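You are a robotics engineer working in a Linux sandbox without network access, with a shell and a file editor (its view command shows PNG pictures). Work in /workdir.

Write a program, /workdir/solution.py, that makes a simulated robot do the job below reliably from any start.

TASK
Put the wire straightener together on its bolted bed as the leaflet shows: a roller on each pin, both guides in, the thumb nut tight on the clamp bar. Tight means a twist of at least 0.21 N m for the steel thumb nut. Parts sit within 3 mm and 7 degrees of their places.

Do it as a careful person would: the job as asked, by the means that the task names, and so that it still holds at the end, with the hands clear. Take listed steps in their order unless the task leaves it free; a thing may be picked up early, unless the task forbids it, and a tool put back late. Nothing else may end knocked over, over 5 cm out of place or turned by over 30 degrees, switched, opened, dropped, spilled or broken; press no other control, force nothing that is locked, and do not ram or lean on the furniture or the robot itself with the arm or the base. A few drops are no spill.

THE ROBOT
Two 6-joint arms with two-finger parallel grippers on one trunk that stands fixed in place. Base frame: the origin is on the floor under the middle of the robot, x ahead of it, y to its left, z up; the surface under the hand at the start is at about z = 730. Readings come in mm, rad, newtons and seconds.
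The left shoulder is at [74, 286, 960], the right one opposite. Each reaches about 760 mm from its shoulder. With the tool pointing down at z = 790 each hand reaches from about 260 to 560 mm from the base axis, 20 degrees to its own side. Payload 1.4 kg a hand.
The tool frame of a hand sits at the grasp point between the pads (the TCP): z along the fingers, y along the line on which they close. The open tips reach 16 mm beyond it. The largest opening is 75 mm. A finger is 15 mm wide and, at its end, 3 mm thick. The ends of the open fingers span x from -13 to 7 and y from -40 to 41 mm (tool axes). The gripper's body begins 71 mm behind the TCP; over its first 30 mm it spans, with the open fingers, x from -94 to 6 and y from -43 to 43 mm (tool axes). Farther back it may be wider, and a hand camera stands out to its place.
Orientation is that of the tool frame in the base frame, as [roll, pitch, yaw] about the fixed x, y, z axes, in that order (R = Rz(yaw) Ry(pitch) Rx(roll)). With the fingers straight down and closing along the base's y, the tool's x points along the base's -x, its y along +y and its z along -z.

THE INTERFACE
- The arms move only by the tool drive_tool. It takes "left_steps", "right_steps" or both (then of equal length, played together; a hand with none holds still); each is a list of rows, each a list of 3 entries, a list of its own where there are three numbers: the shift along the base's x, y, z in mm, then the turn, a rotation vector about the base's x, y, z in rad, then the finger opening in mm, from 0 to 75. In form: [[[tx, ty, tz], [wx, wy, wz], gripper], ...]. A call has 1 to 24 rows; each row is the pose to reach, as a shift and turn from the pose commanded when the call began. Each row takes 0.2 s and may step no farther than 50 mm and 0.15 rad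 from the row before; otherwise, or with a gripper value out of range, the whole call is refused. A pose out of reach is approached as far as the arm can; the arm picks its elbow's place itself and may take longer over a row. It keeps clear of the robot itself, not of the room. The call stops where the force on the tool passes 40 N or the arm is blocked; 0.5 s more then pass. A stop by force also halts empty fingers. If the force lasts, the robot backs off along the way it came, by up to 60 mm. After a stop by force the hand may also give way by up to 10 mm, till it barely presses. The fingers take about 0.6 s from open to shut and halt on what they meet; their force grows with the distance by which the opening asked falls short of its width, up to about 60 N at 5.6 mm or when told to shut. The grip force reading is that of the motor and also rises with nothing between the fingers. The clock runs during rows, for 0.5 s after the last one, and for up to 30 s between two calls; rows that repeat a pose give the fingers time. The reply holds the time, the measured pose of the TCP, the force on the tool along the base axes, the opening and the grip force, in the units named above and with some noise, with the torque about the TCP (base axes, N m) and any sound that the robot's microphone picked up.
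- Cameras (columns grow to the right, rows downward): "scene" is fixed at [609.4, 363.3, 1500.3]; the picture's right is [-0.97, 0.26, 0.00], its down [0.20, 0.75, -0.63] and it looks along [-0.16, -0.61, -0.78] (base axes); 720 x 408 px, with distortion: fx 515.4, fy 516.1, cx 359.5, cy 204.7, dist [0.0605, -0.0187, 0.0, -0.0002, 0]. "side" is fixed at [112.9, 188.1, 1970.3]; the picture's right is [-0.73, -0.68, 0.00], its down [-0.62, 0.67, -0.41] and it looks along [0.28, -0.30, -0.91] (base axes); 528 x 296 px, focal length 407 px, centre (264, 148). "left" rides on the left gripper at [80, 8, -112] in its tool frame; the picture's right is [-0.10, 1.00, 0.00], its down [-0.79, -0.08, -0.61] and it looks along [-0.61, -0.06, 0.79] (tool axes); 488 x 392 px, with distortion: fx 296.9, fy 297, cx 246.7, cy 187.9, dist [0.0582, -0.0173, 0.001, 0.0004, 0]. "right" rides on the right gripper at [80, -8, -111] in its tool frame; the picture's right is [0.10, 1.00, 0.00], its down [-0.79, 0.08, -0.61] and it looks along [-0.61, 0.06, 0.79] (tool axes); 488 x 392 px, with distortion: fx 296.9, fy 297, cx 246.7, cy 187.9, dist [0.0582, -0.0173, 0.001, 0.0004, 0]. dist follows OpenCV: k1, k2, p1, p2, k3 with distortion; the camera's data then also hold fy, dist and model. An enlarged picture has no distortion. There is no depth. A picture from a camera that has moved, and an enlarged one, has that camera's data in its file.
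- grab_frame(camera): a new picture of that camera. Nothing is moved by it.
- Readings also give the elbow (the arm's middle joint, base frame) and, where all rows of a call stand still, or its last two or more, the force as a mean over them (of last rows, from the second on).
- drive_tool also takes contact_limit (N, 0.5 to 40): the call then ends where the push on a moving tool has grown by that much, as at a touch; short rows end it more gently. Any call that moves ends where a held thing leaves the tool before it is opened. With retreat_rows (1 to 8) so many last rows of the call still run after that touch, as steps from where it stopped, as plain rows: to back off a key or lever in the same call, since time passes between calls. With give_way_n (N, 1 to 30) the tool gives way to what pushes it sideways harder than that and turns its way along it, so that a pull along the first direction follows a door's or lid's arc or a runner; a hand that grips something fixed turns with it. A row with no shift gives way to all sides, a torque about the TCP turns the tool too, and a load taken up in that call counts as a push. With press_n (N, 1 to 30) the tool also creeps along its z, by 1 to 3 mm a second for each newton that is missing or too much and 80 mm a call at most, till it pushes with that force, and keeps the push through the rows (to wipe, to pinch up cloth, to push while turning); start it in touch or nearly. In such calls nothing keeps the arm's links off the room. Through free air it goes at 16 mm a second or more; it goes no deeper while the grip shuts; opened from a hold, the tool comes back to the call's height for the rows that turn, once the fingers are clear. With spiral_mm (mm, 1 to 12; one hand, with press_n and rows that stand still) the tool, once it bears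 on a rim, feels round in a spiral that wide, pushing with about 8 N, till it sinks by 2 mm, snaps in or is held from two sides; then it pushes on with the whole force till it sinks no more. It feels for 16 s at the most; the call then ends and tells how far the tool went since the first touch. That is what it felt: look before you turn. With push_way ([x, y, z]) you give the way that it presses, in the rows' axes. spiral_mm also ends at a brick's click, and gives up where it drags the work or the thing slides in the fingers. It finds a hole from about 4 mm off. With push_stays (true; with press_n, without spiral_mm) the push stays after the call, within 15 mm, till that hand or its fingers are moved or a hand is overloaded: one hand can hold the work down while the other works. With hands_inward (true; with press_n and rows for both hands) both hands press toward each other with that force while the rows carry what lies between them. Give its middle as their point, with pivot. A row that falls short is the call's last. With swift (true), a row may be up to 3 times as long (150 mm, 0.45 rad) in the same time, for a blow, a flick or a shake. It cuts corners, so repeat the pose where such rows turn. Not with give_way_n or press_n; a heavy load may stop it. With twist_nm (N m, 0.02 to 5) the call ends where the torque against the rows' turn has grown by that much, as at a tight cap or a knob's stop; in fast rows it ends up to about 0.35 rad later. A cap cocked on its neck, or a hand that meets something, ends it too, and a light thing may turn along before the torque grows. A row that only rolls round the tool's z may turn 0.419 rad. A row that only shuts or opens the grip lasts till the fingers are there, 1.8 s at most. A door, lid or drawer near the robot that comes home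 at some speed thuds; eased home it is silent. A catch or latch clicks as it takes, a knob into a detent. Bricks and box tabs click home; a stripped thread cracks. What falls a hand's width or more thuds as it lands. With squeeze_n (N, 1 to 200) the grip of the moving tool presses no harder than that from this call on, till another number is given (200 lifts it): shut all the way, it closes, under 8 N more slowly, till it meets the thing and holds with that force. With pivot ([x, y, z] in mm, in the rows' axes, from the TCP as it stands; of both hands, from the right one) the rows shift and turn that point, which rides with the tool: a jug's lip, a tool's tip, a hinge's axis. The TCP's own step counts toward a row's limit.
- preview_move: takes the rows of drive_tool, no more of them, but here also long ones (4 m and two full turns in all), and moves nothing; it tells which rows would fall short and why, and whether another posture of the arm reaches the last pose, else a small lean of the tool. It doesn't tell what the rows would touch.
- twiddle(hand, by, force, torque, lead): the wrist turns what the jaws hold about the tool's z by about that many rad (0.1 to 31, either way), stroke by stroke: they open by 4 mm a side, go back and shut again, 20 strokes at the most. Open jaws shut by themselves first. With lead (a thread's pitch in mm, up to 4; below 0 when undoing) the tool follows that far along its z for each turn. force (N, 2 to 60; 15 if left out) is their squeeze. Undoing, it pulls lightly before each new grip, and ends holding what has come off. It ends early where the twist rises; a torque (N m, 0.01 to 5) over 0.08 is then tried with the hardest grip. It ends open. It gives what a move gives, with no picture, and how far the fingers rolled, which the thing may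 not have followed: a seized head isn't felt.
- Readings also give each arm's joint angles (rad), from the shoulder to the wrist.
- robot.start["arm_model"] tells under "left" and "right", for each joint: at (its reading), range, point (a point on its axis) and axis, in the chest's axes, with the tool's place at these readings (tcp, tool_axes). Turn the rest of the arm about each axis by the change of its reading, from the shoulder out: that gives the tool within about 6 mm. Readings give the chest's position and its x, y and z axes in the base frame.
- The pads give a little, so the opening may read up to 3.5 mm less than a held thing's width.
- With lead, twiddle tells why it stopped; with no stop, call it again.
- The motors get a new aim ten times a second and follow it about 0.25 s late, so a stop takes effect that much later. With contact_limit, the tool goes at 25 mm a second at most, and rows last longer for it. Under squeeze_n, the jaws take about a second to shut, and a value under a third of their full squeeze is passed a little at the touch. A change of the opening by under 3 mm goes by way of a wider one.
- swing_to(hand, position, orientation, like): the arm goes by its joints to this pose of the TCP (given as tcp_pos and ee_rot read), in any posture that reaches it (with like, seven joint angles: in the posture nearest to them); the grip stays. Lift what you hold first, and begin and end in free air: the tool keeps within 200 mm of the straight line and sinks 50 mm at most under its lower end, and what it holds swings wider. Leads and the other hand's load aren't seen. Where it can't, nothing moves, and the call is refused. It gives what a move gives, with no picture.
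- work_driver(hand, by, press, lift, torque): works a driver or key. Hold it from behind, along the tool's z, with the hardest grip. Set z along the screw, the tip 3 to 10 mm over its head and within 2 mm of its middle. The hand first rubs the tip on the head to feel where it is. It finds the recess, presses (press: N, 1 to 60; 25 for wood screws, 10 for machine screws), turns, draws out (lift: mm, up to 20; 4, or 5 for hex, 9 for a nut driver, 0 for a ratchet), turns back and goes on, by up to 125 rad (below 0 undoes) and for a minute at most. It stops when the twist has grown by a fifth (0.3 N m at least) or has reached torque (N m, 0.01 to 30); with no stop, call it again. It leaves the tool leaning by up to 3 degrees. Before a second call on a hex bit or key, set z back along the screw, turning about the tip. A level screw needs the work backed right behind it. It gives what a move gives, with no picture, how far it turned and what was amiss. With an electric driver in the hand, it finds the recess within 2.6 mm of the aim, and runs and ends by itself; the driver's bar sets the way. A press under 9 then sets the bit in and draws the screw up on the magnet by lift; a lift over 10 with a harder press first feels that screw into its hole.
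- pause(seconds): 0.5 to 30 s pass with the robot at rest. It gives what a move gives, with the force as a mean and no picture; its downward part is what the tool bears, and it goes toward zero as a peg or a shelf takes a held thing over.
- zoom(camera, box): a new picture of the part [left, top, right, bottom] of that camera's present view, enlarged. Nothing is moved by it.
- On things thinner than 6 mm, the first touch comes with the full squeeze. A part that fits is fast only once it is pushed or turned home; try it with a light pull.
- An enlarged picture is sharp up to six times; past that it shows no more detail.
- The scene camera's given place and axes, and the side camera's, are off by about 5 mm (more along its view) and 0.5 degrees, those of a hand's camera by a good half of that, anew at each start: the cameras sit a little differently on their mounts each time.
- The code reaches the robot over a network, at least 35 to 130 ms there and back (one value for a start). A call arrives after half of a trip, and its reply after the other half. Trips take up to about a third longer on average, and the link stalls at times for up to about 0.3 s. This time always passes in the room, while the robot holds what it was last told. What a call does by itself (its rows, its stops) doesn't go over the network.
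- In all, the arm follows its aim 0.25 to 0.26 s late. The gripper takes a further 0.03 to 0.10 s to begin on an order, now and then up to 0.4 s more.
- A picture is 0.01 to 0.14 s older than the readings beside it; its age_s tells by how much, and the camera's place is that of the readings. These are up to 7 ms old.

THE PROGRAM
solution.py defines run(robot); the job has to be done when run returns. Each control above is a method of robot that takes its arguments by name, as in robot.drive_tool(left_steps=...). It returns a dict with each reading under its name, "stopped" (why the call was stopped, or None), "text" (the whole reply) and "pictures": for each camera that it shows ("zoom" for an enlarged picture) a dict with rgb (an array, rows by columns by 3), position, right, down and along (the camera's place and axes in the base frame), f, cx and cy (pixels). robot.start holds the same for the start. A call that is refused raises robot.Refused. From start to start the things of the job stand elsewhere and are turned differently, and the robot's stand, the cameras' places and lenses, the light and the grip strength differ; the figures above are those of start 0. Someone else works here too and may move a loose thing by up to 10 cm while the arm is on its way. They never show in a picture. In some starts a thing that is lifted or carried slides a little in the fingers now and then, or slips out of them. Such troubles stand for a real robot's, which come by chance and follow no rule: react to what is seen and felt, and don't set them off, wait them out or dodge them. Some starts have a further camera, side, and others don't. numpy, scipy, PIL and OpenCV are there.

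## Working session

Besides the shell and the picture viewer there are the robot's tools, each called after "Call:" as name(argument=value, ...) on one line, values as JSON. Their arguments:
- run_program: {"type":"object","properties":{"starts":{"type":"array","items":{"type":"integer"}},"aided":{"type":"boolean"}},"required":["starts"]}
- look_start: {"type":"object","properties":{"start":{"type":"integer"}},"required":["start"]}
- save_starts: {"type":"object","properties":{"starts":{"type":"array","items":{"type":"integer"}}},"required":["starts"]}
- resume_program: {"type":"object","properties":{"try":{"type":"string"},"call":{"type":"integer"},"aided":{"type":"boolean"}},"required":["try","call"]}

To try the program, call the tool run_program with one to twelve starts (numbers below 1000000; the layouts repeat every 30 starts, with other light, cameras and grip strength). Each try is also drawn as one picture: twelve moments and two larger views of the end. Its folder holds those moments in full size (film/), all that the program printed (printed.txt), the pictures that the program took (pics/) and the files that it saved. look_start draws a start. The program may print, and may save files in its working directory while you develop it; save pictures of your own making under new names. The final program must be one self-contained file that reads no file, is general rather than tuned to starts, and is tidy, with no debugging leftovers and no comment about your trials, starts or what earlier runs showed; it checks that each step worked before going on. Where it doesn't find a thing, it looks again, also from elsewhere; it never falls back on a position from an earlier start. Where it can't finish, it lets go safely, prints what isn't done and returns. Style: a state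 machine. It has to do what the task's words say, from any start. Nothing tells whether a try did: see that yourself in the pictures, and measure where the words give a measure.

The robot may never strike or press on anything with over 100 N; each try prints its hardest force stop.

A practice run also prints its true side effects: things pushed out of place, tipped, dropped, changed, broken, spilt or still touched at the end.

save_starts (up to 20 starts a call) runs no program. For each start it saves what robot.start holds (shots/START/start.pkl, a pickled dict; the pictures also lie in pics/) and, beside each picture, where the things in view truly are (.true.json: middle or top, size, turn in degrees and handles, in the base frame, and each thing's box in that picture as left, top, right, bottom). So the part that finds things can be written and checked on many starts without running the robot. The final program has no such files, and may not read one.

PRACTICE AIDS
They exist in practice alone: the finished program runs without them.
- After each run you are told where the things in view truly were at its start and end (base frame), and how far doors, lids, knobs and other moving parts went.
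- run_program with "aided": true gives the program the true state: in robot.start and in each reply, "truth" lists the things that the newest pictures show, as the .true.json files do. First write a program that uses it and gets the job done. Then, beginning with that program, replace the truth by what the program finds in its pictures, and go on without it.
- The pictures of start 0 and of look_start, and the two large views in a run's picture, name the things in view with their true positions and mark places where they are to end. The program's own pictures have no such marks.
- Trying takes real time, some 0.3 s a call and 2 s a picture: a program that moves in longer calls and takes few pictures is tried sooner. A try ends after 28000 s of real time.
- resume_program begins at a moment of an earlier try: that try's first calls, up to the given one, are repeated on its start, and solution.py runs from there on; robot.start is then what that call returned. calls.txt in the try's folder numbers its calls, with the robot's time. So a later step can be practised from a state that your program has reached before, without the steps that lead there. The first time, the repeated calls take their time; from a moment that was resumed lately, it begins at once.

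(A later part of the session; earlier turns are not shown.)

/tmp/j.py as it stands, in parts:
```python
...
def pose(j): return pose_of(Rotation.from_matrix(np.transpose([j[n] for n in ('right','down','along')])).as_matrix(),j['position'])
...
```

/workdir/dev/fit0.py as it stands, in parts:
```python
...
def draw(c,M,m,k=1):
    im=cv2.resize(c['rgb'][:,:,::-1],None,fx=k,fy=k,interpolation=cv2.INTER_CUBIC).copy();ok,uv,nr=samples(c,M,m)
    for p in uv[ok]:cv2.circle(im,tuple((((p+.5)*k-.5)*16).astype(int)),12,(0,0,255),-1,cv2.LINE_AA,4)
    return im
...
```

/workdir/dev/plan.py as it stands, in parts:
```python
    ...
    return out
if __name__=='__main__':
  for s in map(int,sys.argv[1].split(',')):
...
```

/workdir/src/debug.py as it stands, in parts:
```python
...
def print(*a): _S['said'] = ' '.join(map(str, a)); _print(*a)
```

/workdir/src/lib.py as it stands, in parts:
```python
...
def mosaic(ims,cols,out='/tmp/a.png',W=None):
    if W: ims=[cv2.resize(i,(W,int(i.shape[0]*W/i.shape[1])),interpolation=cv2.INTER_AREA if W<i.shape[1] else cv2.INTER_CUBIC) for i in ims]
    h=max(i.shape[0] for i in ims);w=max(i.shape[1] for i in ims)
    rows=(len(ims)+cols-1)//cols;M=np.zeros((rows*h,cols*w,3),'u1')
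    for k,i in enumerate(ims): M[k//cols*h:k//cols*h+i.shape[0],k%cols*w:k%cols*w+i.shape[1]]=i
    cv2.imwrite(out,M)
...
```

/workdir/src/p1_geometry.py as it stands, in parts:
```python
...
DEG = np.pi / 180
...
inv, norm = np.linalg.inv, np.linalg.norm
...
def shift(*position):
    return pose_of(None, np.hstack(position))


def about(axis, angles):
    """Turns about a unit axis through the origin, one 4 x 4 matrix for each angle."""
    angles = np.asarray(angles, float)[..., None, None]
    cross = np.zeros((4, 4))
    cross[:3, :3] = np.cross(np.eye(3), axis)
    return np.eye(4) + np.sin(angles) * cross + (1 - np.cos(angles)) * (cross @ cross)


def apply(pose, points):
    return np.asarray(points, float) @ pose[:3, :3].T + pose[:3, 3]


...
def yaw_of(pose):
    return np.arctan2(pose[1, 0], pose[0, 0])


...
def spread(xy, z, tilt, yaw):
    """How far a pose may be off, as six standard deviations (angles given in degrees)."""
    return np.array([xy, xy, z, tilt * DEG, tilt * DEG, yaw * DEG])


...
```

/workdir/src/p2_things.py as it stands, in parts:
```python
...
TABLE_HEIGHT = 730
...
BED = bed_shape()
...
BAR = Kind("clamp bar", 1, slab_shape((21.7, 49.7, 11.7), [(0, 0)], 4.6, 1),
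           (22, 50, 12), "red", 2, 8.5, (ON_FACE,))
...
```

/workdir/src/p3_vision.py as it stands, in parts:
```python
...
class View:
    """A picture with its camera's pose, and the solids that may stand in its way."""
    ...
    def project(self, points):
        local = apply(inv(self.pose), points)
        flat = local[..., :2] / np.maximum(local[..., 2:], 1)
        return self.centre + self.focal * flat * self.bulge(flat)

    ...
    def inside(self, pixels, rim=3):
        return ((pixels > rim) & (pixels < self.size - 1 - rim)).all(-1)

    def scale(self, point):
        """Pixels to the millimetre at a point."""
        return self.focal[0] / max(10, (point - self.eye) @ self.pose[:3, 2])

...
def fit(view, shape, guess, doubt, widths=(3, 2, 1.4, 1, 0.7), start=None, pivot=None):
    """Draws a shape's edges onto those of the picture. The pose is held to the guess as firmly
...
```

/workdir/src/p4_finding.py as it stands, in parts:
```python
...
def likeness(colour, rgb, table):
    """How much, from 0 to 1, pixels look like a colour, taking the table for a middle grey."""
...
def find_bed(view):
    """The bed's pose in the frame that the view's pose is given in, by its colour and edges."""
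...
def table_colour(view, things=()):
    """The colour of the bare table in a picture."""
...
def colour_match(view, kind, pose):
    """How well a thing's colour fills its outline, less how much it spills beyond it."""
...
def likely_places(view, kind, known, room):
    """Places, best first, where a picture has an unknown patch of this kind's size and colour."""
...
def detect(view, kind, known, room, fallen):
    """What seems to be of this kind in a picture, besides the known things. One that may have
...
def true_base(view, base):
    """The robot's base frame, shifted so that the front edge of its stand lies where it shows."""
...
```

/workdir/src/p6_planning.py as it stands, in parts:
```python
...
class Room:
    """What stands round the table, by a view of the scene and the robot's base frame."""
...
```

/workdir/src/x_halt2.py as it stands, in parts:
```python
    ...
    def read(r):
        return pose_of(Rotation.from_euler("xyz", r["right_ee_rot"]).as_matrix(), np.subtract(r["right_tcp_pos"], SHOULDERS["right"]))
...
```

```bash
cd /workdir; sed -n 420,600p src/p7_job.py; sed -n 935,984p src/p7_job.py
```

```text
        boxes = tile_boxes(self.scene, grid((-310, 230), (-450, 330), 20).reshape(-1, 3))
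        tiles = [self.scene_view(box) for box in boxes]
        if self.first_tiles:
            self.find_moved(tiles)
        else:
            self.find_all(tiles)
        self.last_tiles, self.doubtful = tiles, []
        last = self.plan.thing.at * (1, 1, 0) if self.plan.thing else np.zeros(3)
        self.unsearched = sorted([last, *SEARCH_SPOTS], key=lambda spot: norm(spot - last))
        self.leads.sort(
            key=lambda lead: norm(lead.at - last) / 1000 + 0.1 * on_bed(lead.at) - lead.score)
        return State.CHOOSE

    def find_all(self, tiles):
        """Takes in the room and the things anew, now that the arms are out of the way."""
        self.room = Room(self.scene, self.room.base)
        self.lay_out_rests()
        self.find_large(self.scene, RACK, BLOCK, REEL)
        pins = self.racked_pins()
        self.loose += sift(pins, self.things)
        found = self.finds(tiles, PARTS[:-1], fallen=False)
        self.loose += sift(found, self.things, SURE)
        self.leads = sift(pins + found, self.things, 0.3, 2)
        self.first_tiles = tiles
        self.first_places = {thing: thing.corners for thing in self.loose + self.leads}

    def find_moved(self, tiles):
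        """Looks for the things that have moved or are lost. The parts among them count as leads."""
        self.forget_moved(tiles)
        self.find_large(self.scene, RACK, REEL)
        found = self.finds([self.scene], [BLOCK], fallen=True)
        found += self.finds(tiles, PARTS, fallen=True)
        self.leads = sift(self.racked_pins() + found, self.things, 0.3, 2)

    def find_large(self, view, *kinds):
        """Adds what a view shows of these large things. A reel only has to be kept clear of."""
        for kind in kinds:
            found = self.finds([view], [kind], fallen=False)
            self.loose += sift(found, self.things, 0.45 if kind is REEL else SURE)

    def forget_moved(self, tiles):
        """Forgets the things whose places look different from last time, and marks the pixels
        that have changed since the first time, or showed a part then that is lost now."""
        changes = [tile.change_since(last) for tile, last in zip(tiles, self.last_tiles)]
        for thing in list(self.loose):
            there = [change[tile.silhouette(thing.corners) > 0]
                     for tile, change in zip(tiles, changes)]
            if np.concatenate([[0], *there]).mean() > 0.2:
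                self.loose.remove(thing)
        lost = [corners for thing, corners in self.first_places.items() if thing not in self.things]
        for tile, first in zip(tiles, self.first_tiles):
            tile.fresh = np.max([tile.change_since(first), *map(tile.silhouette, lost)], 0)

    def finds(self, views, kinds, fallen):
        """What these views show of those of these kinds that are not all accounted for."""
        return [thing for view, kind in itertools.product(views, self.missing(kinds))
                for thing in detect(view, kind, self.things, self.room, fallen)]

    def racked_pins(self, view=None):
        """What a view, or else an enlarged picture of the scene, shows in the rack's holes."""
        rack = next((thing for thing in self.loose if thing.kind is RACK), None)
        if rack is None or not self.missing([PIN]):
            return []
        corners = apply(rack.pose, RACK.shape.solids[0].corners * (1.5, 1.2, 1))
        view = view or self.scene_view(self.scene.box_round(np.vstack([corners, corners + 50 * Z])))
        rack.pose = fit(view, RACK.shape, rack.pose, spread(3, 0.7, 0.2, 3)).pose
        fits = [fit(view.behind(rack.solids()), PIN.shape, rack.pose @ shift(hole, 20),
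                    spread(1.5, 0.7, 0.5, 1)) for hole in RACK_HOLES]
        return [Thing(PIN, found.pose, found.support, view.eye) for found in fits]

    def search(self):
        """Looks at one more stretch of the table with a hand's camera, for a missing part."""
        seat = self.next_seat
        if not self.unsearched:
            self.setbacks[seat] += 3
            found = sift([thing for thing in self.doubtful if thing.kind is seat.kind], self.things)
            if not found:
                raise Setback(f"no {seat.kind.name} is to be seen")
            self.loose.append(found[0])
            self.doubtful.remove(found[0])
            return State.CHOOSE
        spot = self.unsearched.pop(0)
        self.plan = Plan(arm=self.nearest_arm(spot))
        if self.look_down(self.plan.arm, spot, 0, 130):
            view = self.hand_view(self.plan.arm)
            self.find_large(view, RACK)
            found = self.racked_pins(view) + self.finds([view], [seat.kind], fallen=True)
            self.leads = sift(found, self.things, 0.5, 1)
        return State.CHOOSE

    def confirm(self):
        """Looks at a lead from two sides: whether a missing part is there, and how it lies."""
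        lead = self.leads.pop(0)
        arm, solids, views = self.nearest_arm(lead.at), BED.solids + self.solids(), []
        self.plan = Plan(arm=arm)
        for azimuth in (-35, 35):
            if self.look_down(arm, lead.at, azimuth, 70):
                points = lead.at + (30 + max(lead.kind.size) / 2) * np.array([X, -X, Y, -Y])
                views.append(self.hand_view(arm, points).behind(solids))
        kinds = self.missing([ROLLER, NUT]) if lead.kind in (ROLLER, NUT) else [lead.kind]
        if views:
            found = [thing for kind in kinds
                     for thing in closer_look([views[0], views[-1]], kind, lead, solids)]
            found.append(Thing(lead.kind, lead.pose, min(lead.score - 0.2, 0.49)))
        else:
            found = [lead]
        for thing in sift(found, self.things)[:1]:
            thing.top_unknown = thing.kind is GUIDE and not upright(thing.pose)
            sure = thing.score > SURE - 0.06 * (thing.kind is PIN)
            (self.loose if sure else self.doubtful).append(thing)
        return State.CHOOSE

    def find_top(self):
        """Tells the ends of a fallen guide apart by its hole, which lies nearer the top."""
        guide = next(thing for thing in self.loose if thing.top_unknown)
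        arm = self.nearest_arm(guide.at)
        self.plan = Plan(arm=arm, thing=guide)
        flat = abs(guide.pose[2, 0]) > 0.7
        along_hole = wrap(yaw_of(guide.pose) - arm.bearing(guide.at), np.pi)
        azimuth = 0 if flat else np.clip(along_hole / DEG, -70, 70)
        for tilt in (5, 15) if flat else (25, 15):
            self.overlook(arm, guide.at, azimuth, tilt, distance=55)
            lead = hole_lead(self.sight_thing(arm, guide, 14), guide.pose)
            if abs(lead) > 0.04:
                guide.pose = guide.pose @ about(X, np.pi * (lead < 0))
                guide.top_unknown = False
                return State.CHOOSE
        raise Setback("the guide's hole does not show")

    def choose(self):
        """Picks the next step: for a part, an arm and a grip, and if need be a stopover."""
        seat = self.next_seat
        if seat is None:
            return State.INSPECT
        if seat.thing:
            self.plan = Plan(arm=self.plan.arm, thing=seat.thing, seat=seat)
            return State.TIGHTEN if seat.checked else State.CHECK
        self.leads = [lead for lead in self.leads if self.missing([lead.kind])
                      and not any(overlap(lead, thing) for thing in self.loose)]
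        things = [thing for thing in self.loose if thing.kind is seat.kind]
        if self.leads:
            return State.CONFIRM
        if not things:
            return State.SEARCH
        if any(thing.top_unknown for thing in things):
            return State.FIND_TOP
        plans = (self.plans_for([thing for thing in things if on_bed(thing.at)], seat)
                 or self.plans_for(things, seat) or self.clearing_plans(things))
        if not plans or self.setbacks[seat] > MOST_SETBACKS:
            self.loose = [thing for thing in self.loose if thing not in things]
            raise Setback(f"no {seat.kind.name} can be brought to its place")
        self.plan = min(plans, key=lambda plan: plan.cost + 0.7 * (plan.arm is not self.plan.arm))
        return State.APPROACH

    def plans_for(self, things, seat):
        """The ways to bring one of these things to a seat: straight, or else by a stopover."""
        pairs = [(thing, self.obstacles(thing)) for thing in things]
        plans = [best_plan(pick_choices([arm], thing, solids), thing, seat, solids)
                 for thing, solids in pairs if upright(thing.pose) for arm in self.arms]
        return [plan for plan in plans if plan.arm] or self.stopovers_for(things)

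    def stopovers_for(self, things):
        """The ways to set one of these things down on a better place."""
        plans = []
        for thing in things:
            solids, seat = self.obstacles(thing), self.free_seat(thing.kind)
            choices = (pick_choices(self.arms, thing, solids, rough=upright(thing.pose))
                       or pick_choices(self.arms, thing, solids, rough=True))
            plans.append(stopover_plan(choices, self.arms, thing, seat, solids, self.room))
        return [plan for plan in plans if plan.arm]

    def clearing_plans(self, things):
        """The ways to set aside a part that keeps the hands from one of these things."""
        def takable(thing, *without):
            return pick_choices(self.arms, thing, self.obstacles(thing, *without), rough=True)

        others = [other for other in self.loose
                  if other.kind in PARTS and not other.top_unknown and other not in things]
        hemmed_in = [thing for thing in things if not takable(thing)]
        for thing, radius in itertools.product(hemmed_in, (60, 120, 200)):
            near = [other for other in others if norm(other.at - thing.at) < radius]
        arm = self.plan.arm
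        self.overlook(arm, RAIL_TOP * Z, 0)
        for seat in self.seats:
            if seat.kind in (ROLLER, GUIDE) and not seated(seat, self.examine(arm, seat)):
                seat.checked = False
                return State.CHOOSE
        return State.FINISH

    def recover(self):
        """Gets the hand clear after a setback: with its part to a stopover, or else empty."""
        arm, setbacks = self.plan.arm, self.setbacks[self.next_seat]
        if setbacks > MOST_SETBACKS + 4 or setbacks > MOST_SETBACKS and not (arm and len(arm.load)):
            return State.FINISH
        if self.room is None:
            return State.LOCATE
        if min(len(each.sightings) for each in self.arms) < 3:
            return State.CALIBRATE
        if arm and len(arm.load) and self.holding(arm):
            arm.glide(arm.clear(arm.tool, self.room), 12)
            return self.replan(None)
        if arm and arm.parked is None:
            if len(arm.load):
                self.plan.thing.pose = arm.tool @ self.hold
            self.let_go(arm, arm.opening or arm.gap + RELEASE_ROOM, 10)
        return State.SURVEY

    def finish(self):
        """Tells what is not done, and takes the hands clear."""
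        for seat in self.seats:
            if not seat.checked:
                print(f"Not done: a {seat.kind.name} is not in its place.")
        if not self.tight:
            print("Not done: the thumb nut is not tight.")
        for arm in self.arms if self.room else ():
            if arm.parked is None:
                self.let_go(arm, arm.opening or arm.gap + RELEASE_ROOM, 10)
                self.park(arm, arm.rests[-1])
        return State.DONE


def seated(seat, found):
    """Whether a fit has a part in its seat. The nut may still be up on its thread."""
    off = between(seat.place, found.pose)
    aside, height = (3.5, 11) if seat.kind is NUT else (2.8, 2.6)
    return (found.support > 0.42 and found.shown > 0.3 and norm(off[:2]) < aside
            and -2.8 < off[2] < height and norm(off[3:5]) < 2.5 * DEG)


def run(robot):
    Job(robot).work()
```

```bash
cd /workdir; sed -n 1,175p src/p6_planning.py; cat src/debug.py | head -80; cat src/lib.py; cat build.sh
```

```text
# ---------------------------------------------------------------------------- planning

CARRY_HEIGHT = 70                       # nothing on the table or the bed stands taller
PINCH = np.array([2, 0, 10.5])          # where the pads take a thing, in the tool frame
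FINGERTIP = np.array([(FINGER_FRONT, 0, 16), (-4.4, 0, 16), (-27.6, 0, -12.45)])
FINGER_SKIN = np.vstack([np.minimum(solid.skin(step), (99, 99, FINGERTIP[0, 2]))
                         for solid, step in zip(FINGER, (5, 9, 14, 22))])
BODY_SKIN = np.vstack([solid.skin(22) for solid in HAND_BODY]
                      + [solid.skin(11) for solid in CAMERA_BODY])
PICK_ROOM, RELEASE_ROOM = 8, 6          # how much wider than a thing the fingers open round it
AZIMUTHS, TILTS = np.arange(0, 360, 10) * DEG, np.r_[-45:51:5, 53, 56] * DEG
ARMS_APART = 200
SHOULDER_ROOM = 76                      # how far a hand has to keep from a shoulder's axis
CAMERA_TIP = np.array([(103, -20, -122, 1), (103, 20, -122, 1)])


def hand_points(opening):
    finger = FINGER_SKIN + (0, opening / 2, 0)
    return np.vstack([finger, finger * (1, -1, 1), BODY_SKIN])


def facing(azimuth, tilt):
    """The hand with its fingers leaning by tilt toward an azimuth, closing level."""
    return about(Z, azimuth) @ about(Y, -np.asarray(tilt)) @ FLIP


class Room:
    """What stands round the table, by a view of the scene and the robot's base frame."""

    def __init__(self, scene, base):
        self.scene, self.base, self.easel = scene, base, find_easel(scene)
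        self.shoulders = apply(base, list(SHOULDERS.values()))
        self.stand = cuboid((-300, STAND_FRONT + 1), (-600, 600), (0, STAND_TOP + 5)).moved(base)
        self.near_edge, self.right_edge = table_edges(scene, self.stand)
        self.wall_y = self.right_edge - 8
        wall = cuboid((-900, 900), (self.wall_y - 300, self.wall_y), (-100, 900))
        wedge = np.vstack([LEAFLET - 4 * X, LEAFLET[:2] + 300 * X])
        self.leaflet = Solid(wedge * (1, 1.02, 1.03)).moved(self.easel)
        self.stand.berth, self.leaflet.berth = 11, 6
        self.solids = [wall, self.stand, self.leaflet]

    def on_table(self, points, rim=0):
        feet = points * (1, 1, 0) + 12 * Z
        return ((points[..., 0] > self.near_edge + rim) & (points[..., 1] > self.right_edge + rim)
                & (self.leaflet.distance(feet) > -8) & (self.stand.distance(feet) > -20))

    def shows_table(self, view, pixels):
        """Which pixels of a view have the table behind them, and not what stands round it."""
        points = view.ground(pixels)
        return self.on_table(points, 2) & ~hidden(view.eye, points + Z, self.solids)

    def way_out(self, points, margin):
        """The shift that takes points up over the table, and clear of what stands round it."""
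        up = max(0, CARRY_HEIGHT + margin - points[:, 2].min()) * Z
        aside = max(0, self.wall_y + 6 + margin - points[:, 1].min()) * Y
        ahead = max(0, 16 + margin - self.stand.distance(points + up).min()) * self.base[:3, 0]
        for shoulder in self.shoulders:
            spokes = (points + aside + ahead - shoulder) * (1, 1, 0)
            lack = max(0, SHOULDER_ROOM + 8 - norm(spokes, axis=1).min())
            ahead = ahead + lack * spokes.mean(0) / norm(spokes.mean(0))
        x, y, z = apply(inv(self.easel), points + up).T
        depth, half, height = LEAFLET[2]
        beyond = np.minimum(x - z * depth / height, 3 * (half - abs(y))) + 16 + margin
        return up + aside + ahead - max(0, beyond.max()) * self.easel[:3, 0]


def leeway(points):
    """How far points in the tool frame may be off: the more, the farther from the pads."""
    return 0.3 + 0.045 * np.maximum(0, norm(points[..., ::2] - PINCH[::2], axis=-1) - 12)


def crowding(tools, opening, solids):
    """A cost for how near the hand comes to solids at each pose; infinite where it meets one."""
    points = hand_points(opening)
    margins = leeway(points)
    placed = np.einsum("nij,pj->npi", tools[:, :3, :3], points) + tools[:, None, :3, 3]
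    over_table = (placed[..., 2] - margins).min(1, where=points[:, 2] < -20, initial=99)
    cost = np.where((over_table < 0) | (placed[..., 2].min(1) < 0), np.inf, np.exp(-over_table / 3))
    for solid in solids:
        reach = 4 + 4 * solid.berth
        low, high = solid.corners.min(0) - reach, solid.corners.max(0) + reach
        if not len(tools) or (tools[:, :3, 3].min(0) - high).max() > 220 \
                or (low - tools[:, :3, 3].max(0)).max() > 220:
            continue
        poses, close = np.nonzero(placed[..., 2] < high[2])
        near = placed[poses, close]
        inside = ((near > low) & (near < high)).all(1)
        clear = np.full(len(tools), 99.0)
        np.minimum.at(clear, poses[inside], solid.distance(near[inside]) - margins[close[inside]])
        tight = np.flatnonzero((clear >= 0) & (clear < 12))
        peaks = solid.corners[solid.corners[:, 2] > solid.corners[:, 2].max() - 0.5]
        peaks = (peaks[::1 + len(peaks) // 9] - tools[tight, None, :3, 3]) @ tools[tight, :3, :3]
        from_peaks = (hand_distance(peaks, opening) - leeway(peaks)).min(1)
        clear[tight] = np.minimum(clear[tight], from_peaks)
        nearness = solid.berth / 2 * np.exp(-np.maximum(clear, 0) / solid.berth)
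        cost += np.where(clear < 0, np.inf, nearness)
    return cost


def elbow_room(arm, tools):
    """How far, seen from above, an arm keeps at each pose from the other, which makes way."""
    wrist, shoulder = (tools @ (-FLANGE[0], 0, -FLANGE[1], 1))[..., :2], arm.shoulder[:2, 3]
    start, end = apply(arm.other.rests[-1] @ inv(REST), [(-90, 0, 0), (245, 0, 0)])[:, :2]
    way = end - start
    points = np.array([shoulder + share * (wrist - shoulder) for share in (0.7, 0.85, 1)]) - start
    return norm(points - np.clip(points @ way / (way @ way), 0, 1)[..., None] * way, axis=-1).min(0)


def strain(arm, tools):
    """A cost for how awkward each pose is for an arm; infinite where it is out of reach."""
    links, span = arm.links_for(tools)
    room = np.minimum(links - JOINT_RANGES[:, 0], JOINT_RANGES[:, 1] - links).min(-1)
    tilt = np.arctan2(-tools[..., 2, 0], -tools[..., 2, 2])
    spare = LONGEST_SPAN - 3 - span
    apart = elbow_room(arm, tools) - ARMS_APART
    camera_out = norm((tools @ CAMERA_TIP.T)[..., :2, :] - arm.shoulder[:2, 3:], axis=-2).min(-1)
    cost = ((np.maximum(0, span - 480) / 22) ** 2 + 6 * np.exp(-np.maximum(spare, 0) / 3)
            + 2 * np.exp(-np.maximum(room, 0) / (5 * DEG)) + ((tilt - 12 * DEG) / (28 * DEG)) ** 2
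            + 0.3 * links[..., 5] ** 2 + links[..., 4] ** 2
            + 4 * np.exp(-np.maximum(apart, 0) / 15))
    for tool in arm.shunned:
        cost += 3 * np.exp(-(((tools - tool)[..., :3, :] / (0.3, 0.3, 0.3, 60)) ** 2).sum((-2, -1)))
    unable = (spare < 0) | (room < 2.5 * DEG) | (apart < 0) | (tools[..., 2, 2] > -0.45)
    return np.where(unable | (camera_out < SHOULDER_ROOM), np.inf, cost)


def effort(arm, tools, opening, solids, lift=0):
    """The cost of working at each pose, from which the hand has to rise by lift."""
    cost = np.maximum(strain(arm, tools), strain(arm, shift(0, 0, lift) @ tools))
    able = np.isfinite(cost)
    if able.any():
        _, first, same = np.unique(tools[able].round(3) + 0.0, axis=0, return_index=True,
                                   return_inverse=True)
        cost[able] += crowding(tools[able][first], opening, solids)[same.ravel()]
    return cost


def glaring(kind, tools):
    """At which poses the hand's camera looks nearly straight down on the nut. Its top glares
    then, and the picture does not tell how far off it is."""
    return (tools[..., 2, 0] > 0.2) & (kind is NUT)


def blind(arm, tools, point, solids):
    """At which of these poses a solid stands between the hand's camera and a point."""
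    return hidden(point, (tools @ arm.mount)[:, :3, 3], solids)


def grips(thing, rough=False):
    """The ways to take a thing as it lies: a width, tool poses, and a cost for each pose.
    Rough ways meet a thing askew, which does for taking it to a better place. Where a standing
    thing leans, the hand leans with it."""
    kind, pose, corners = thing.kind, thing.pose, thing.corners
    if upright(pose) and pose[2, 2] < np.cos(3.5 * DEG):
        for width, tools, costs in grips(Thing(kind, shift(thing.at)), rough):
            yield width, pose @ shift(-thing.at) @ tools, costs
        return
    if kind.turns == 0 and abs(pose[2, 2]) > 0.9:
        ways = [(AZIMUTHS, 0)]
    else:
        skews = np.array((0, -15, 15, -30, 30, 45) if rough and kind not in (ROLLER, NUT) else (0,))
        ways = [(np.arctan2(axis[1], axis[0]) + np.array([-90, 90]) * DEG, skew)
                for axis in pose[:3, :3].T if abs(axis[2]) < 0.4 for skew in skews * DEG]
    for azimuths, skew in ways:
        length, width, _ = np.ptp(corners @ about(Z, azimuths[0])[:3, :3], axis=0)
        width = min((width + 20 * abs(np.sin(skew))) / np.cos(skew),
                    np.ptp(corners @ about(Z, azimuths[0] + skew)[:3, 1]))
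        if width > (65 if length > 30 or skew == 0 else 25):
            continue
        steps = 8 if length > 60 else 6 if length > 34 else 0 if upright(pose) else 2
        offsets = np.unique(np.arange(-2, 3) * steps)
        azimuth, tilt, offset = np.array(list(itertools.product(azimuths, TILTS, offsets))).T
        tools = facing(azimuth + skew, tilt)


# ---- dev only
import os, pickle, time, traceback
np.set_printoptions(precision=1, suppress=True, linewidth=200)
_L = open('log.txt', 'w', buffering=1); _REC = []; _CALLS = []; _S = dict(n=0, t=0, truth=[], job=None, pic=None)
_print = print
def log(*a): _print(f"{_S['n']:4d} {_S['t']:6.1f}", *a, file=_L)
def _tw(t): return f"[{t[0]:.1f} {t[1]:.1f} {t[2]:.1f} | {t[3]/DEG:.1f} {t[4]/DEG:.1f} {t[5]/DEG:.1f}]"
def _pp(T): return f"({T[0,3]:.1f} {T[1,3]:.1f} {T[2,3]:.1f} yaw {yaw_of(T)/DEG:.0f} lean {np.arccos(min(1,abs(T[2,2])))/DEG:.1f})"
class _Robot:
    def __init__(s, r): s._r = r; s.start = r.start; s.Refused = r.Refused
    def __getattr__(s, name):
        def call(**k):
            r = getattr(s._r, name)(**k); _S['n'] += 1; _S['t'] = r.get('time_s', _S['t'])
            if r.get('truth'): _S['truth'] = r['truth']
            if r.get('pictures'): _S['pic'] = _S['n'] + 1
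            if r.get('stopped'): log('  STOPPED', r['stopped'])
            for l in r['text'].split('\n'):
                if any(w in l.lower() for w in ('reach', 'would meet', 'sound', 'heard', 'thud', 'click', 'crack', 'felt', 'fell')): log('  TEXT', l[:300])
            _S['text'] = r['text']
            if name == 'drive_tool':
                side = 'left' if 'left_steps' in k else 'right'; a = next(a for a in _S['job'].arms if a.side == side)
                _CALLS.append(dict(n=_S['n'], side=side, steps=k[side + '_steps'], command=a.command.copy(), known=a.command_known, sag=a.sag.copy(), reply={q: v for q, v in r.items() if q not in ('pictures', 'truth')}))
                if r.get('stopped') or 'out of reach' in r['text']:
                    log('  JOINTS', side, np.array(r[side + '_joint angles']) / DEG, 'ik', backward(a.reading_in(r))[0] / DEG, 'sag', a.sag / DEG, 'known', a.command_known, 'rows', len(k[side + '_steps']))
            return r
        return call
def _slim(v):
    v = copy.copy(v); v.soft = None; v.rgb = None; return v.__dict__ | dict(screens=[(s.corners, s.planes) for s in v.screens])
def _name(shape): return next((k for k, v in globals().items() if getattr(v, 'shape', None) is shape), 'BED' if shape is BED else 'other')
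_depth = [0]
def _wrapfit():
    global fit, locate, find_camera
    f0, l0, c0 = fit, locate, find_camera
    def fit(view, shape, guess, doubt, *a, **k):
        r = f0(view, shape, guess, doubt, *a, **k)
        if not _depth[0] and _S['job'] and _S['state'] != 'survey':
            log('  fit', _name(shape), f'pic {_S["pic"]} sup {r.support:.2f} shown {r.shown:.2f}', _tw(between(guess, r.pose)), 'sd', _tw(np.minimum(r.doubt, 99)))
            _REC.append(dict(pic=_S['pic'], view=_slim(view), shape=_name(shape), guess=guess, pose=r.pose, doubt=doubt, args=(a, k), support=r.support))
        return r
    def locate(view, kind, poses, *a, **k):
        _depth[0] += 1; r = l0(view, kind, poses, *a, **k); _depth[0] -= 1
        if _S['state'] != 'survey':
            log('  locate', kind.name, f'pic {_S["pic"]} score {r.score:.2f}', _tw(between(poses[len(poses) // 2], r.pose)), _pp(r.pose))
            _REC.append(dict(pic=_S['pic'], view=_slim(view), shape=_name(kind.shape), guess=poses[len(poses) // 2], pose=r.pose, support=r.score))
        return r
    def find_camera(view, doubt, wide=False):
        before = view.pose; _depth[0] += 1; r = c0(view, doubt, wide); _depth[0] -= 1
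        log('  camera', f'pic {_S["pic"]} wide {wide} sup {r.support:.2f} shown {r.shown:.2f}', _tw(twist_of(inv(r.pose), apply(before, (0, 0, 135)))), 'sd', _tw(np.minimum(r.doubt, 99)))
        _REC.append(dict(pic=_S['pic'], view=_slim(view), shape='BED', guess=np.eye(4), pose=np.eye(4), before=before, support=r.support))
        return r
_wrapfit()
def _wrapmove(name):
    f0 = getattr(Arm, name)
    def f(self, goal, *a, **k):
        r = f0(self, goal, *a, **k)
        if name == 'travel': goal = self.clear(goal, *a, **k)
        log('  ' + name, self.side[0], _pp(goal), 'miss', _tw(twist_of(self.tool @ inv(goal), apply(goal, PINCH))), 'F', np.array(self.reply[self.side + '_wrist_force']), 'gap', self.gap)
        return r
    setattr(Arm, name, f)
for _n in ('travel', 'glide'): _wrapmove(_n)
def _wrapfingers():
    f0 = Arm.set_fingers
    def f(self, opening, **k):
        t = self.tool; r = f0(self, opening, **k)
        log('  fingers', opening, '->', self.gap, self.reply[self.side + '_grasp_force'], 'N, hand moved', _tw(between(t, self.tool))); return r
    Arm.set_fingers = f
_wrapfingers()
def _true(job, kinds=None):
    out = []
    for t in _S['truth']:
        if kinds is None or kinds.split()[-1] in t['name']:
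            out.append(f"{t['name'].split()[-1]} {apply(job.room.base, t['centre'])} yaw {t['yaw'] + yaw_of(job.room.base) / DEG:.0f} tilt {t['tilt']}")
    return out
def _truth(job, name, at=None):
    near = [t for t in _S['truth'] if name.split()[-1] in t['name']]
    near = sorted(near, key=lambda t: norm(apply(job.room.base, t['centre'])[:2] - (job.plan.arm.tool[:2, 3] if at is None else at)))[:1]
    return [f"truth {apply(job.room.base, t['centre'])} yaw {t['yaw'] + yaw_of(job.room.base) / DEG:.0f} tilt {t['tilt']}" for t in near]
def _wrapjob():
"""dev only: load all source parts into one namespace"""
import glob,pickle,json,time,sys,os
for _f in sorted(glob.glob('/workdir/src/p[0-9]*.py')): exec(compile(open(_f).read(),_f,'exec'))
np.set_printoptions(precision=2,suppress=True,linewidth=170)
def mosaic(ims,cols,out='/tmp/a.png',W=None):
    if W: ims=[cv2.resize(i,(W,int(i.shape[0]*W/i.shape[1])),interpolation=cv2.INTER_AREA if W<i.shape[1] else cv2.INTER_CUBIC) for i in ims]
    h=max(i.shape[0] for i in ims);w=max(i.shape[1] for i in ims)
    rows=(len(ims)+cols-1)//cols;M=np.zeros((rows*h,cols*w,3),'u1')
    for k,i in enumerate(ims): M[k//cols*h:k//cols*h+i.shape[0],k%cols*w:k%cols*w+i.shape[1]]=i
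    cv2.imwrite(out,M)
def draw(view,items,k=1,flip=False,gamma=1,text=None):
    im=(255*(view.rgb[:,:,::-1]/255.)**gamma).astype('u1');im=cv2.resize(im,None,fx=k,fy=k,interpolation=cv2.INTER_CUBIC).copy()
    for j,(shape,pose) in enumerate(items):
        for p in view.outline(shape,pose)[1]:cv2.circle(im,tuple((((p+.5)*k-.5)*16).astype(int)),10,[(0,0,255),(255,255,0),(0,255,255),(255,0,255)][j%4],-1,cv2.LINE_AA,4)
    if flip:im=im[::-1,::-1].copy()
    if text is not None:cv2.putText(im,str(text),(4,16),0,.5,(0,0,0),3);cv2.putText(im,str(text),(4,16),0,.5,(0,255,255),1)
    return im
def shot(s): return pickle.load(open(f'/workdir/shots/{s}/start.pkl','rb'))
def truth(s): return json.load(open(f'/workdir/shots/{s}/pics/000_scene.true.json'))['things']
SHOTS=list(range(20))+list(range(30,50))
def readpose(r,h): return pose_of(Rotation.from_euler('xyz',r[h+'_ee_rot']).as_matrix(),r[h+'_tcp_pos'])
def plot(series,cols=3,size=(420,300),out='/tmp/a.png'):
    ims=[]
    for title,groups in series:
        im=np.full((size[1],size[0],3),255,'u1');al=np.vstack([np.c_[x,y] for x,y in groups]);lo,hi=al.min(0),al.max(0)+1e-9
        P=lambda p:(int(10+(p[0]-lo[0])/(hi[0]-lo[0])*(size[0]-20)),int(size[1]-10-(p[1]-lo[1])/(hi[1]-lo[1])*(size[1]-30)))
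        cv2.line(im,P((lo[0],0)),P((hi[0],0)),(200,200,200));cv2.line(im,P((0,lo[1])),P((0,hi[1])),(200,200,200))
        for g,(x,y) in enumerate(groups):
            for p in zip(x,y):cv2.circle(im,P(p),2,[(200,0,0),(0,0,220),(0,150,0),(0,140,200),(180,0,180),(0,0,0)][g%6],-1)
        cv2.putText(im,f'{title} x {lo[0]:.2f}..{hi[0]:.2f} y {lo[1]:.2f}..{hi[1]:.2f}',(4,14),0,.45,(0,0,0),1);ims.append(im)
    mosaic(ims,cols,out)
#!/bin/bash
cd /workdir/src; cat p[0-9]*.py "$@" > ../solution.py; cd /tmp; python3 -c "
import runpy; g=runpy.run_path('/workdir/solution.py'); 'log' in g and g['log']('ok')"; wc -l /workdir/solution.py
```

Call:
save_starts(starts=[69])

```text
shots/69: start.pkl, pics/000_scene.true.json, pics/000_right.true.json, pics/000_left.true.json, pics/000_side.true.json
```

```bash
cd /workdir; cat > dev/w69.py <<'E'
exec(open('/workdir/src/lib.py').read())
import os
def load(run,name):
    d=json.load(open(f'{run}/pics/{name}.json')); 
    d['rgb']=cv2.imread(f'{run}/pics/{name}.png')[:,:,::-1].copy(); return d
if __name__=='__main__':
    run='/workdir/runs/049_start69'
    print(json.load(open(run+'/pics/001_scene.json')))
    scene=View(load(run,'001_scene'))
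    bed=find_bed(scene).pose
    found=fit(View(load(run,'002_zoom')),BED,bed,spread(10,8,.5,3)); print(found.support,found.pose, yaw_of(found.pose)/DEG)
    scene.pose=inv(found.pose)@scene.read_pose; scene.table=table_colour(scene); print('table',scene.table)
    level=shift(found.pose[:2,3],TABLE_HEIGHT)@about(Z,yaw_of(found.pose))
    base=true_base(scene,inv(level)); room=Room(scene,base); print('first',room.near_edge,room.right_edge,room.easel[:3,3],yaw_of(room.easel)/DEG, room.shoulders)
    ims=[]
    for n in ('001_scene','046_scene'):
        v=View(load(run,n)); v.pose=scene.pose@inv(scene.read_pose)@v.read_pose; v.table=table_colour(v)
        r=Room(v,base); print(n,v.table,r.near_edge,r.right_edge)
        im=cv2.resize(v.rgb[:,:,::-1],None,fx=2,fy=2).copy()
        P=v.project(np.array([(r.near_edge,200,0),(r.near_edge,r.right_edge,0),(250,r.right_edge,0)],float))*2
        cv2.polylines(im,[P.astype(np.int32)],False,(0,0,255),1)
        ims.append(im)
        ims.append(cv2.resize((np.repeat(likeness('table',v.rgb,v.table)[...,None],3,2)*255).astype('u1'),None,fx=2,fy=2))
    mosaic(ims,2,'/tmp/a.png',W=900)
E
python3 dev/w69.py; cat runs/036_start39/printed.txt | head; grep -n "right_edge\|wall" runs/036_start39/log.txt | head
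```

```text
{'position': [20.4, 4.3, 1484.7], 'right': [0.0648, -0.9979, 0.0], 'down': [-0.8776, -0.057, -0.4759], 'along': [0.4749, 0.0308, -0.8795], 'f': 294.5, 'cx': 359.5, 'cy': 204.7, 'fy': 294.9, 'dist': [0.0605, -0.0187, 0.0, -0.0002, 0], 'model': 'radial', 'age_s': 0.043}
0.787084553098635 [[  0.71  -0.71  -0.   415.39]
 [  0.71   0.71  -0.01 256.57]
 [  0.01   0.01   1.   731.64]
 [  0.     0.     0.     1.  ]] 45.118870390227414
table [115. 126. 117.]
first -321.0 -600.0 [115.  11.   0.] -8.0 [[-220.01  282.46  230.  ]
 [-645.15 -140.92  230.  ]]
001_scene [115. 126. 117.] -321.0 -600.0
046_scene [149. 161. 151.] -318.0 -432.0
```

View /tmp/a.png

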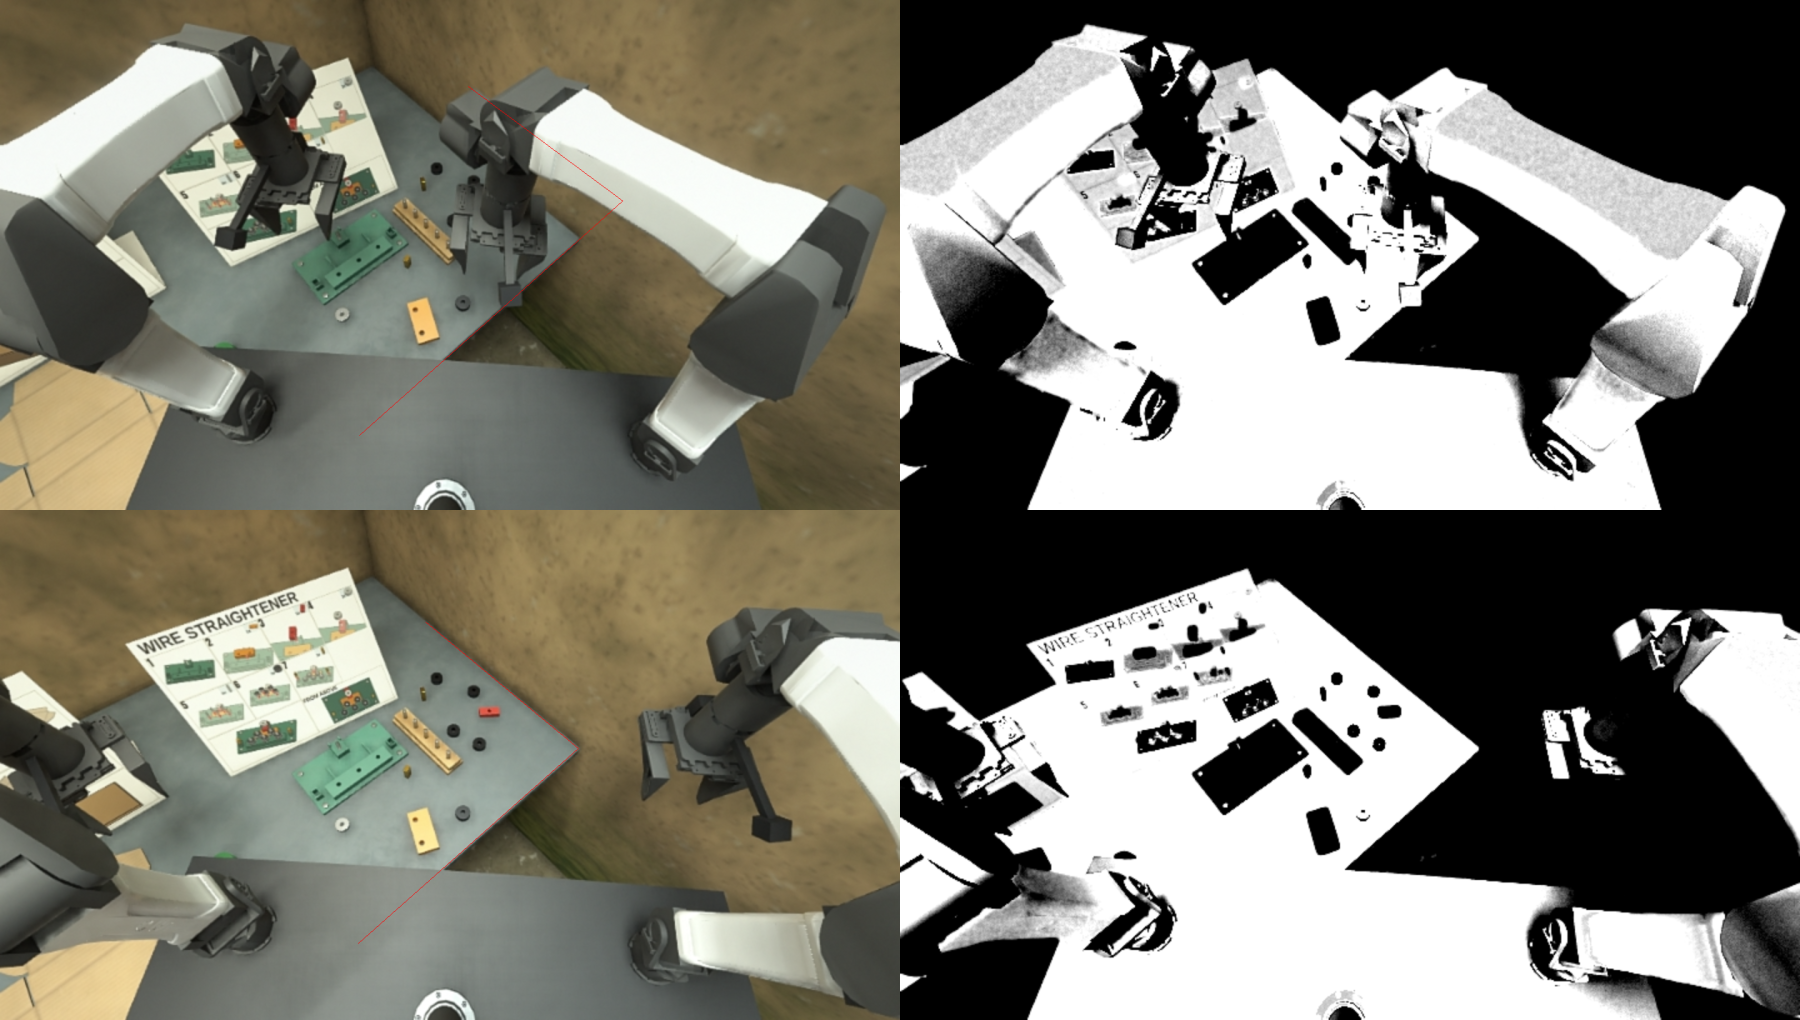

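```bash
cd /workdir; cat > dev/w69b.py <<'E'
__name__='x'
exec(open('/workdir/dev/w69.py').read())
run='/workdir/runs/049_start69'
scene=View(load(run,'001_scene'))
bed=find_bed(scene).pose
found=fit(View(load(run,'002_zoom')),BED,bed,spread(10,8,.5,3))
scene.pose=inv(found.pose)@scene.read_pose; scene.table=table_colour(scene)
level=shift(found.pose[:2,3],TABLE_HEIGHT)@about(Z,yaw_of(found.pose))
base=true_base(scene,inv(level)); room0=Room(scene,base)
def sv(n,room):
    v=View(load(run,n)); v.pose=scene.pose@inv(scene.read_pose)@v.read_pose; v.screens=room.solids; v.table=table_colour(v); return v
s2=sv('046_scene',room0); room=Room(s2,base)
print('easel',room.easel[:3,3],yaw_of(room.easel)/DEG)
true=apply(base,(586,-67,736)); print('true',true)
ims=[]
for n in range(47,55):
    v=sv(f'{n:03d}_zoom',room0)
    px=v.project(true[None])[0]
    print(n,px,v.inside(px[None]),v.table, 'scale',v.scale(true))
    if v.inside(px[None])[0]:
        print(' places',likely_places(v,BAR,[],room)[:4])
        f=detect(v,BAR,[],room,False)
        for t in f:
            r=fit(v,BAR.shape,t.pose,spread(5,.7,.2,15))
            print('  ',t.at,yaw_of(t.pose)/DEG,t.score,r.support,r.shown,colour_match(v,BAR,t.pose))
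        ims.append(draw(v,[(BAR.shape,t.pose) for t in f],text=n))
        ims.append((np.repeat(likeness('red',v.rgb,v.table)[...,None],3,2)*255).astype('u1'))
ims.append(cv2.imread(run+'/pics/110_right.png'))
mosaic(ims,2,'/tmp/a.png')
E
python3 dev/w69b.py; grep -n "^BAR\|^BLOCK\|^NUT" -A4 src/p2_things.py | head -40; python3 -c "
import json
for t in json.load(open('/workdir/shots/69/pics/000_scene.true.json'))['things']:
    if 'bar' in t['name']: print(t)"
```

```text
easel [115.  11.   0.] -10.0
true [-108.89 -349.21    6.  ]
47 [951.33 259.62] [False] [119. 129. 120.] scale 1.2226937599891172
48 [948.66  32.06] [False] [118. 128. 120.] scale 1.2164301812857639
49 [ 951.33 -200.58] [False] [124.5 135.  127. ] scale 1.2226937599891172
50 [ 952.81 -426.43] [False] [144. 156. 147.] scale 1.2289573386924708
51 [455.08 259.25] [ True] [108. 118. 110.] scale 1.2128664209890279
 places [[-104. -344.    6.]]
   [-103.32 -342.83    6.1 ] 141.966250635195 0.8126946014964906 0.8111087990432654 1.0 1.0
52 [455.08  32.65] [ True] [123. 135. 127.] scale 1.2128664209890279
 places [[-104. -344.    6.]]
   [-103.53 -342.66    6.06] 142.0035751922517 0.8128813510776565 0.8133280317422583 1.0 1.0
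53 [ 455.08 -197.55] [False] [134. 145. 138.] scale 1.2128664209890279
54 [ 455.3  -422.26] [False] [134. 145. 138.] scale 1.2158902176044402
9:BLOCK_HOLES = [(x, -10) for x in (-26, 26)]
10-SOCKETS = [(-21.5, y) for y in (-99, 99)]
11-STUD = (38, 0)
12-GUIDE_HOLE = 5                          # how far above its middle the wire passes through a guide
13-RACK_HOLES = [(0, y) for y in (-76, -38, 0, 38, 76)]
--
120:BLOCK = Kind("slide block", 1, slab_shape((90, 44, 16), BLOCK_HOLES, 5.3, 1.5),
121-             (90, 44, 16), "yellow", 1, 5.5, (ON_SIDE, inv(ON_SIDE)))
122:BAR = Kind("clamp bar", 1, slab_shape((21.7, 49.7, 11.7), [(0, 0)], 4.6, 1),
123-           (22, 50, 12), "red", 2, 8.5, (ON_FACE,))
124:NUT = Kind("thumb nut", 1, nut_shape(), (30, 30, 15), "grey", 0, 10, (ON_SIDE, ON_HEAD))
125-PIN = Kind("pin", 5, pin_shape(), (10, 10, 42), "grey", 0, 14, (ON_SIDE,))
126-ROLLER = Kind("roller", 5, roller_shape(), (32, 32, 14), "black", 0, 10.5, (ON_SIDE,))
127-GUIDE = Kind("guide", 2, guide_shape(), (10, 16, 36), "yellow", 2, 14, (ON_SIDE, ON_FACE))
128-RACK = Kind("pin rack", 1, rack_shape(), (48, 200, 26), "yellow", 2)
{'name': 'clamp bar', 'centre': [586.0, -67.0, 736.0], 'size': [22.0, 50.0, 12.0], 'yaw': -173.0, 'tilt': 0, 'foot_top_z': [730.0, 742.0]}
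```

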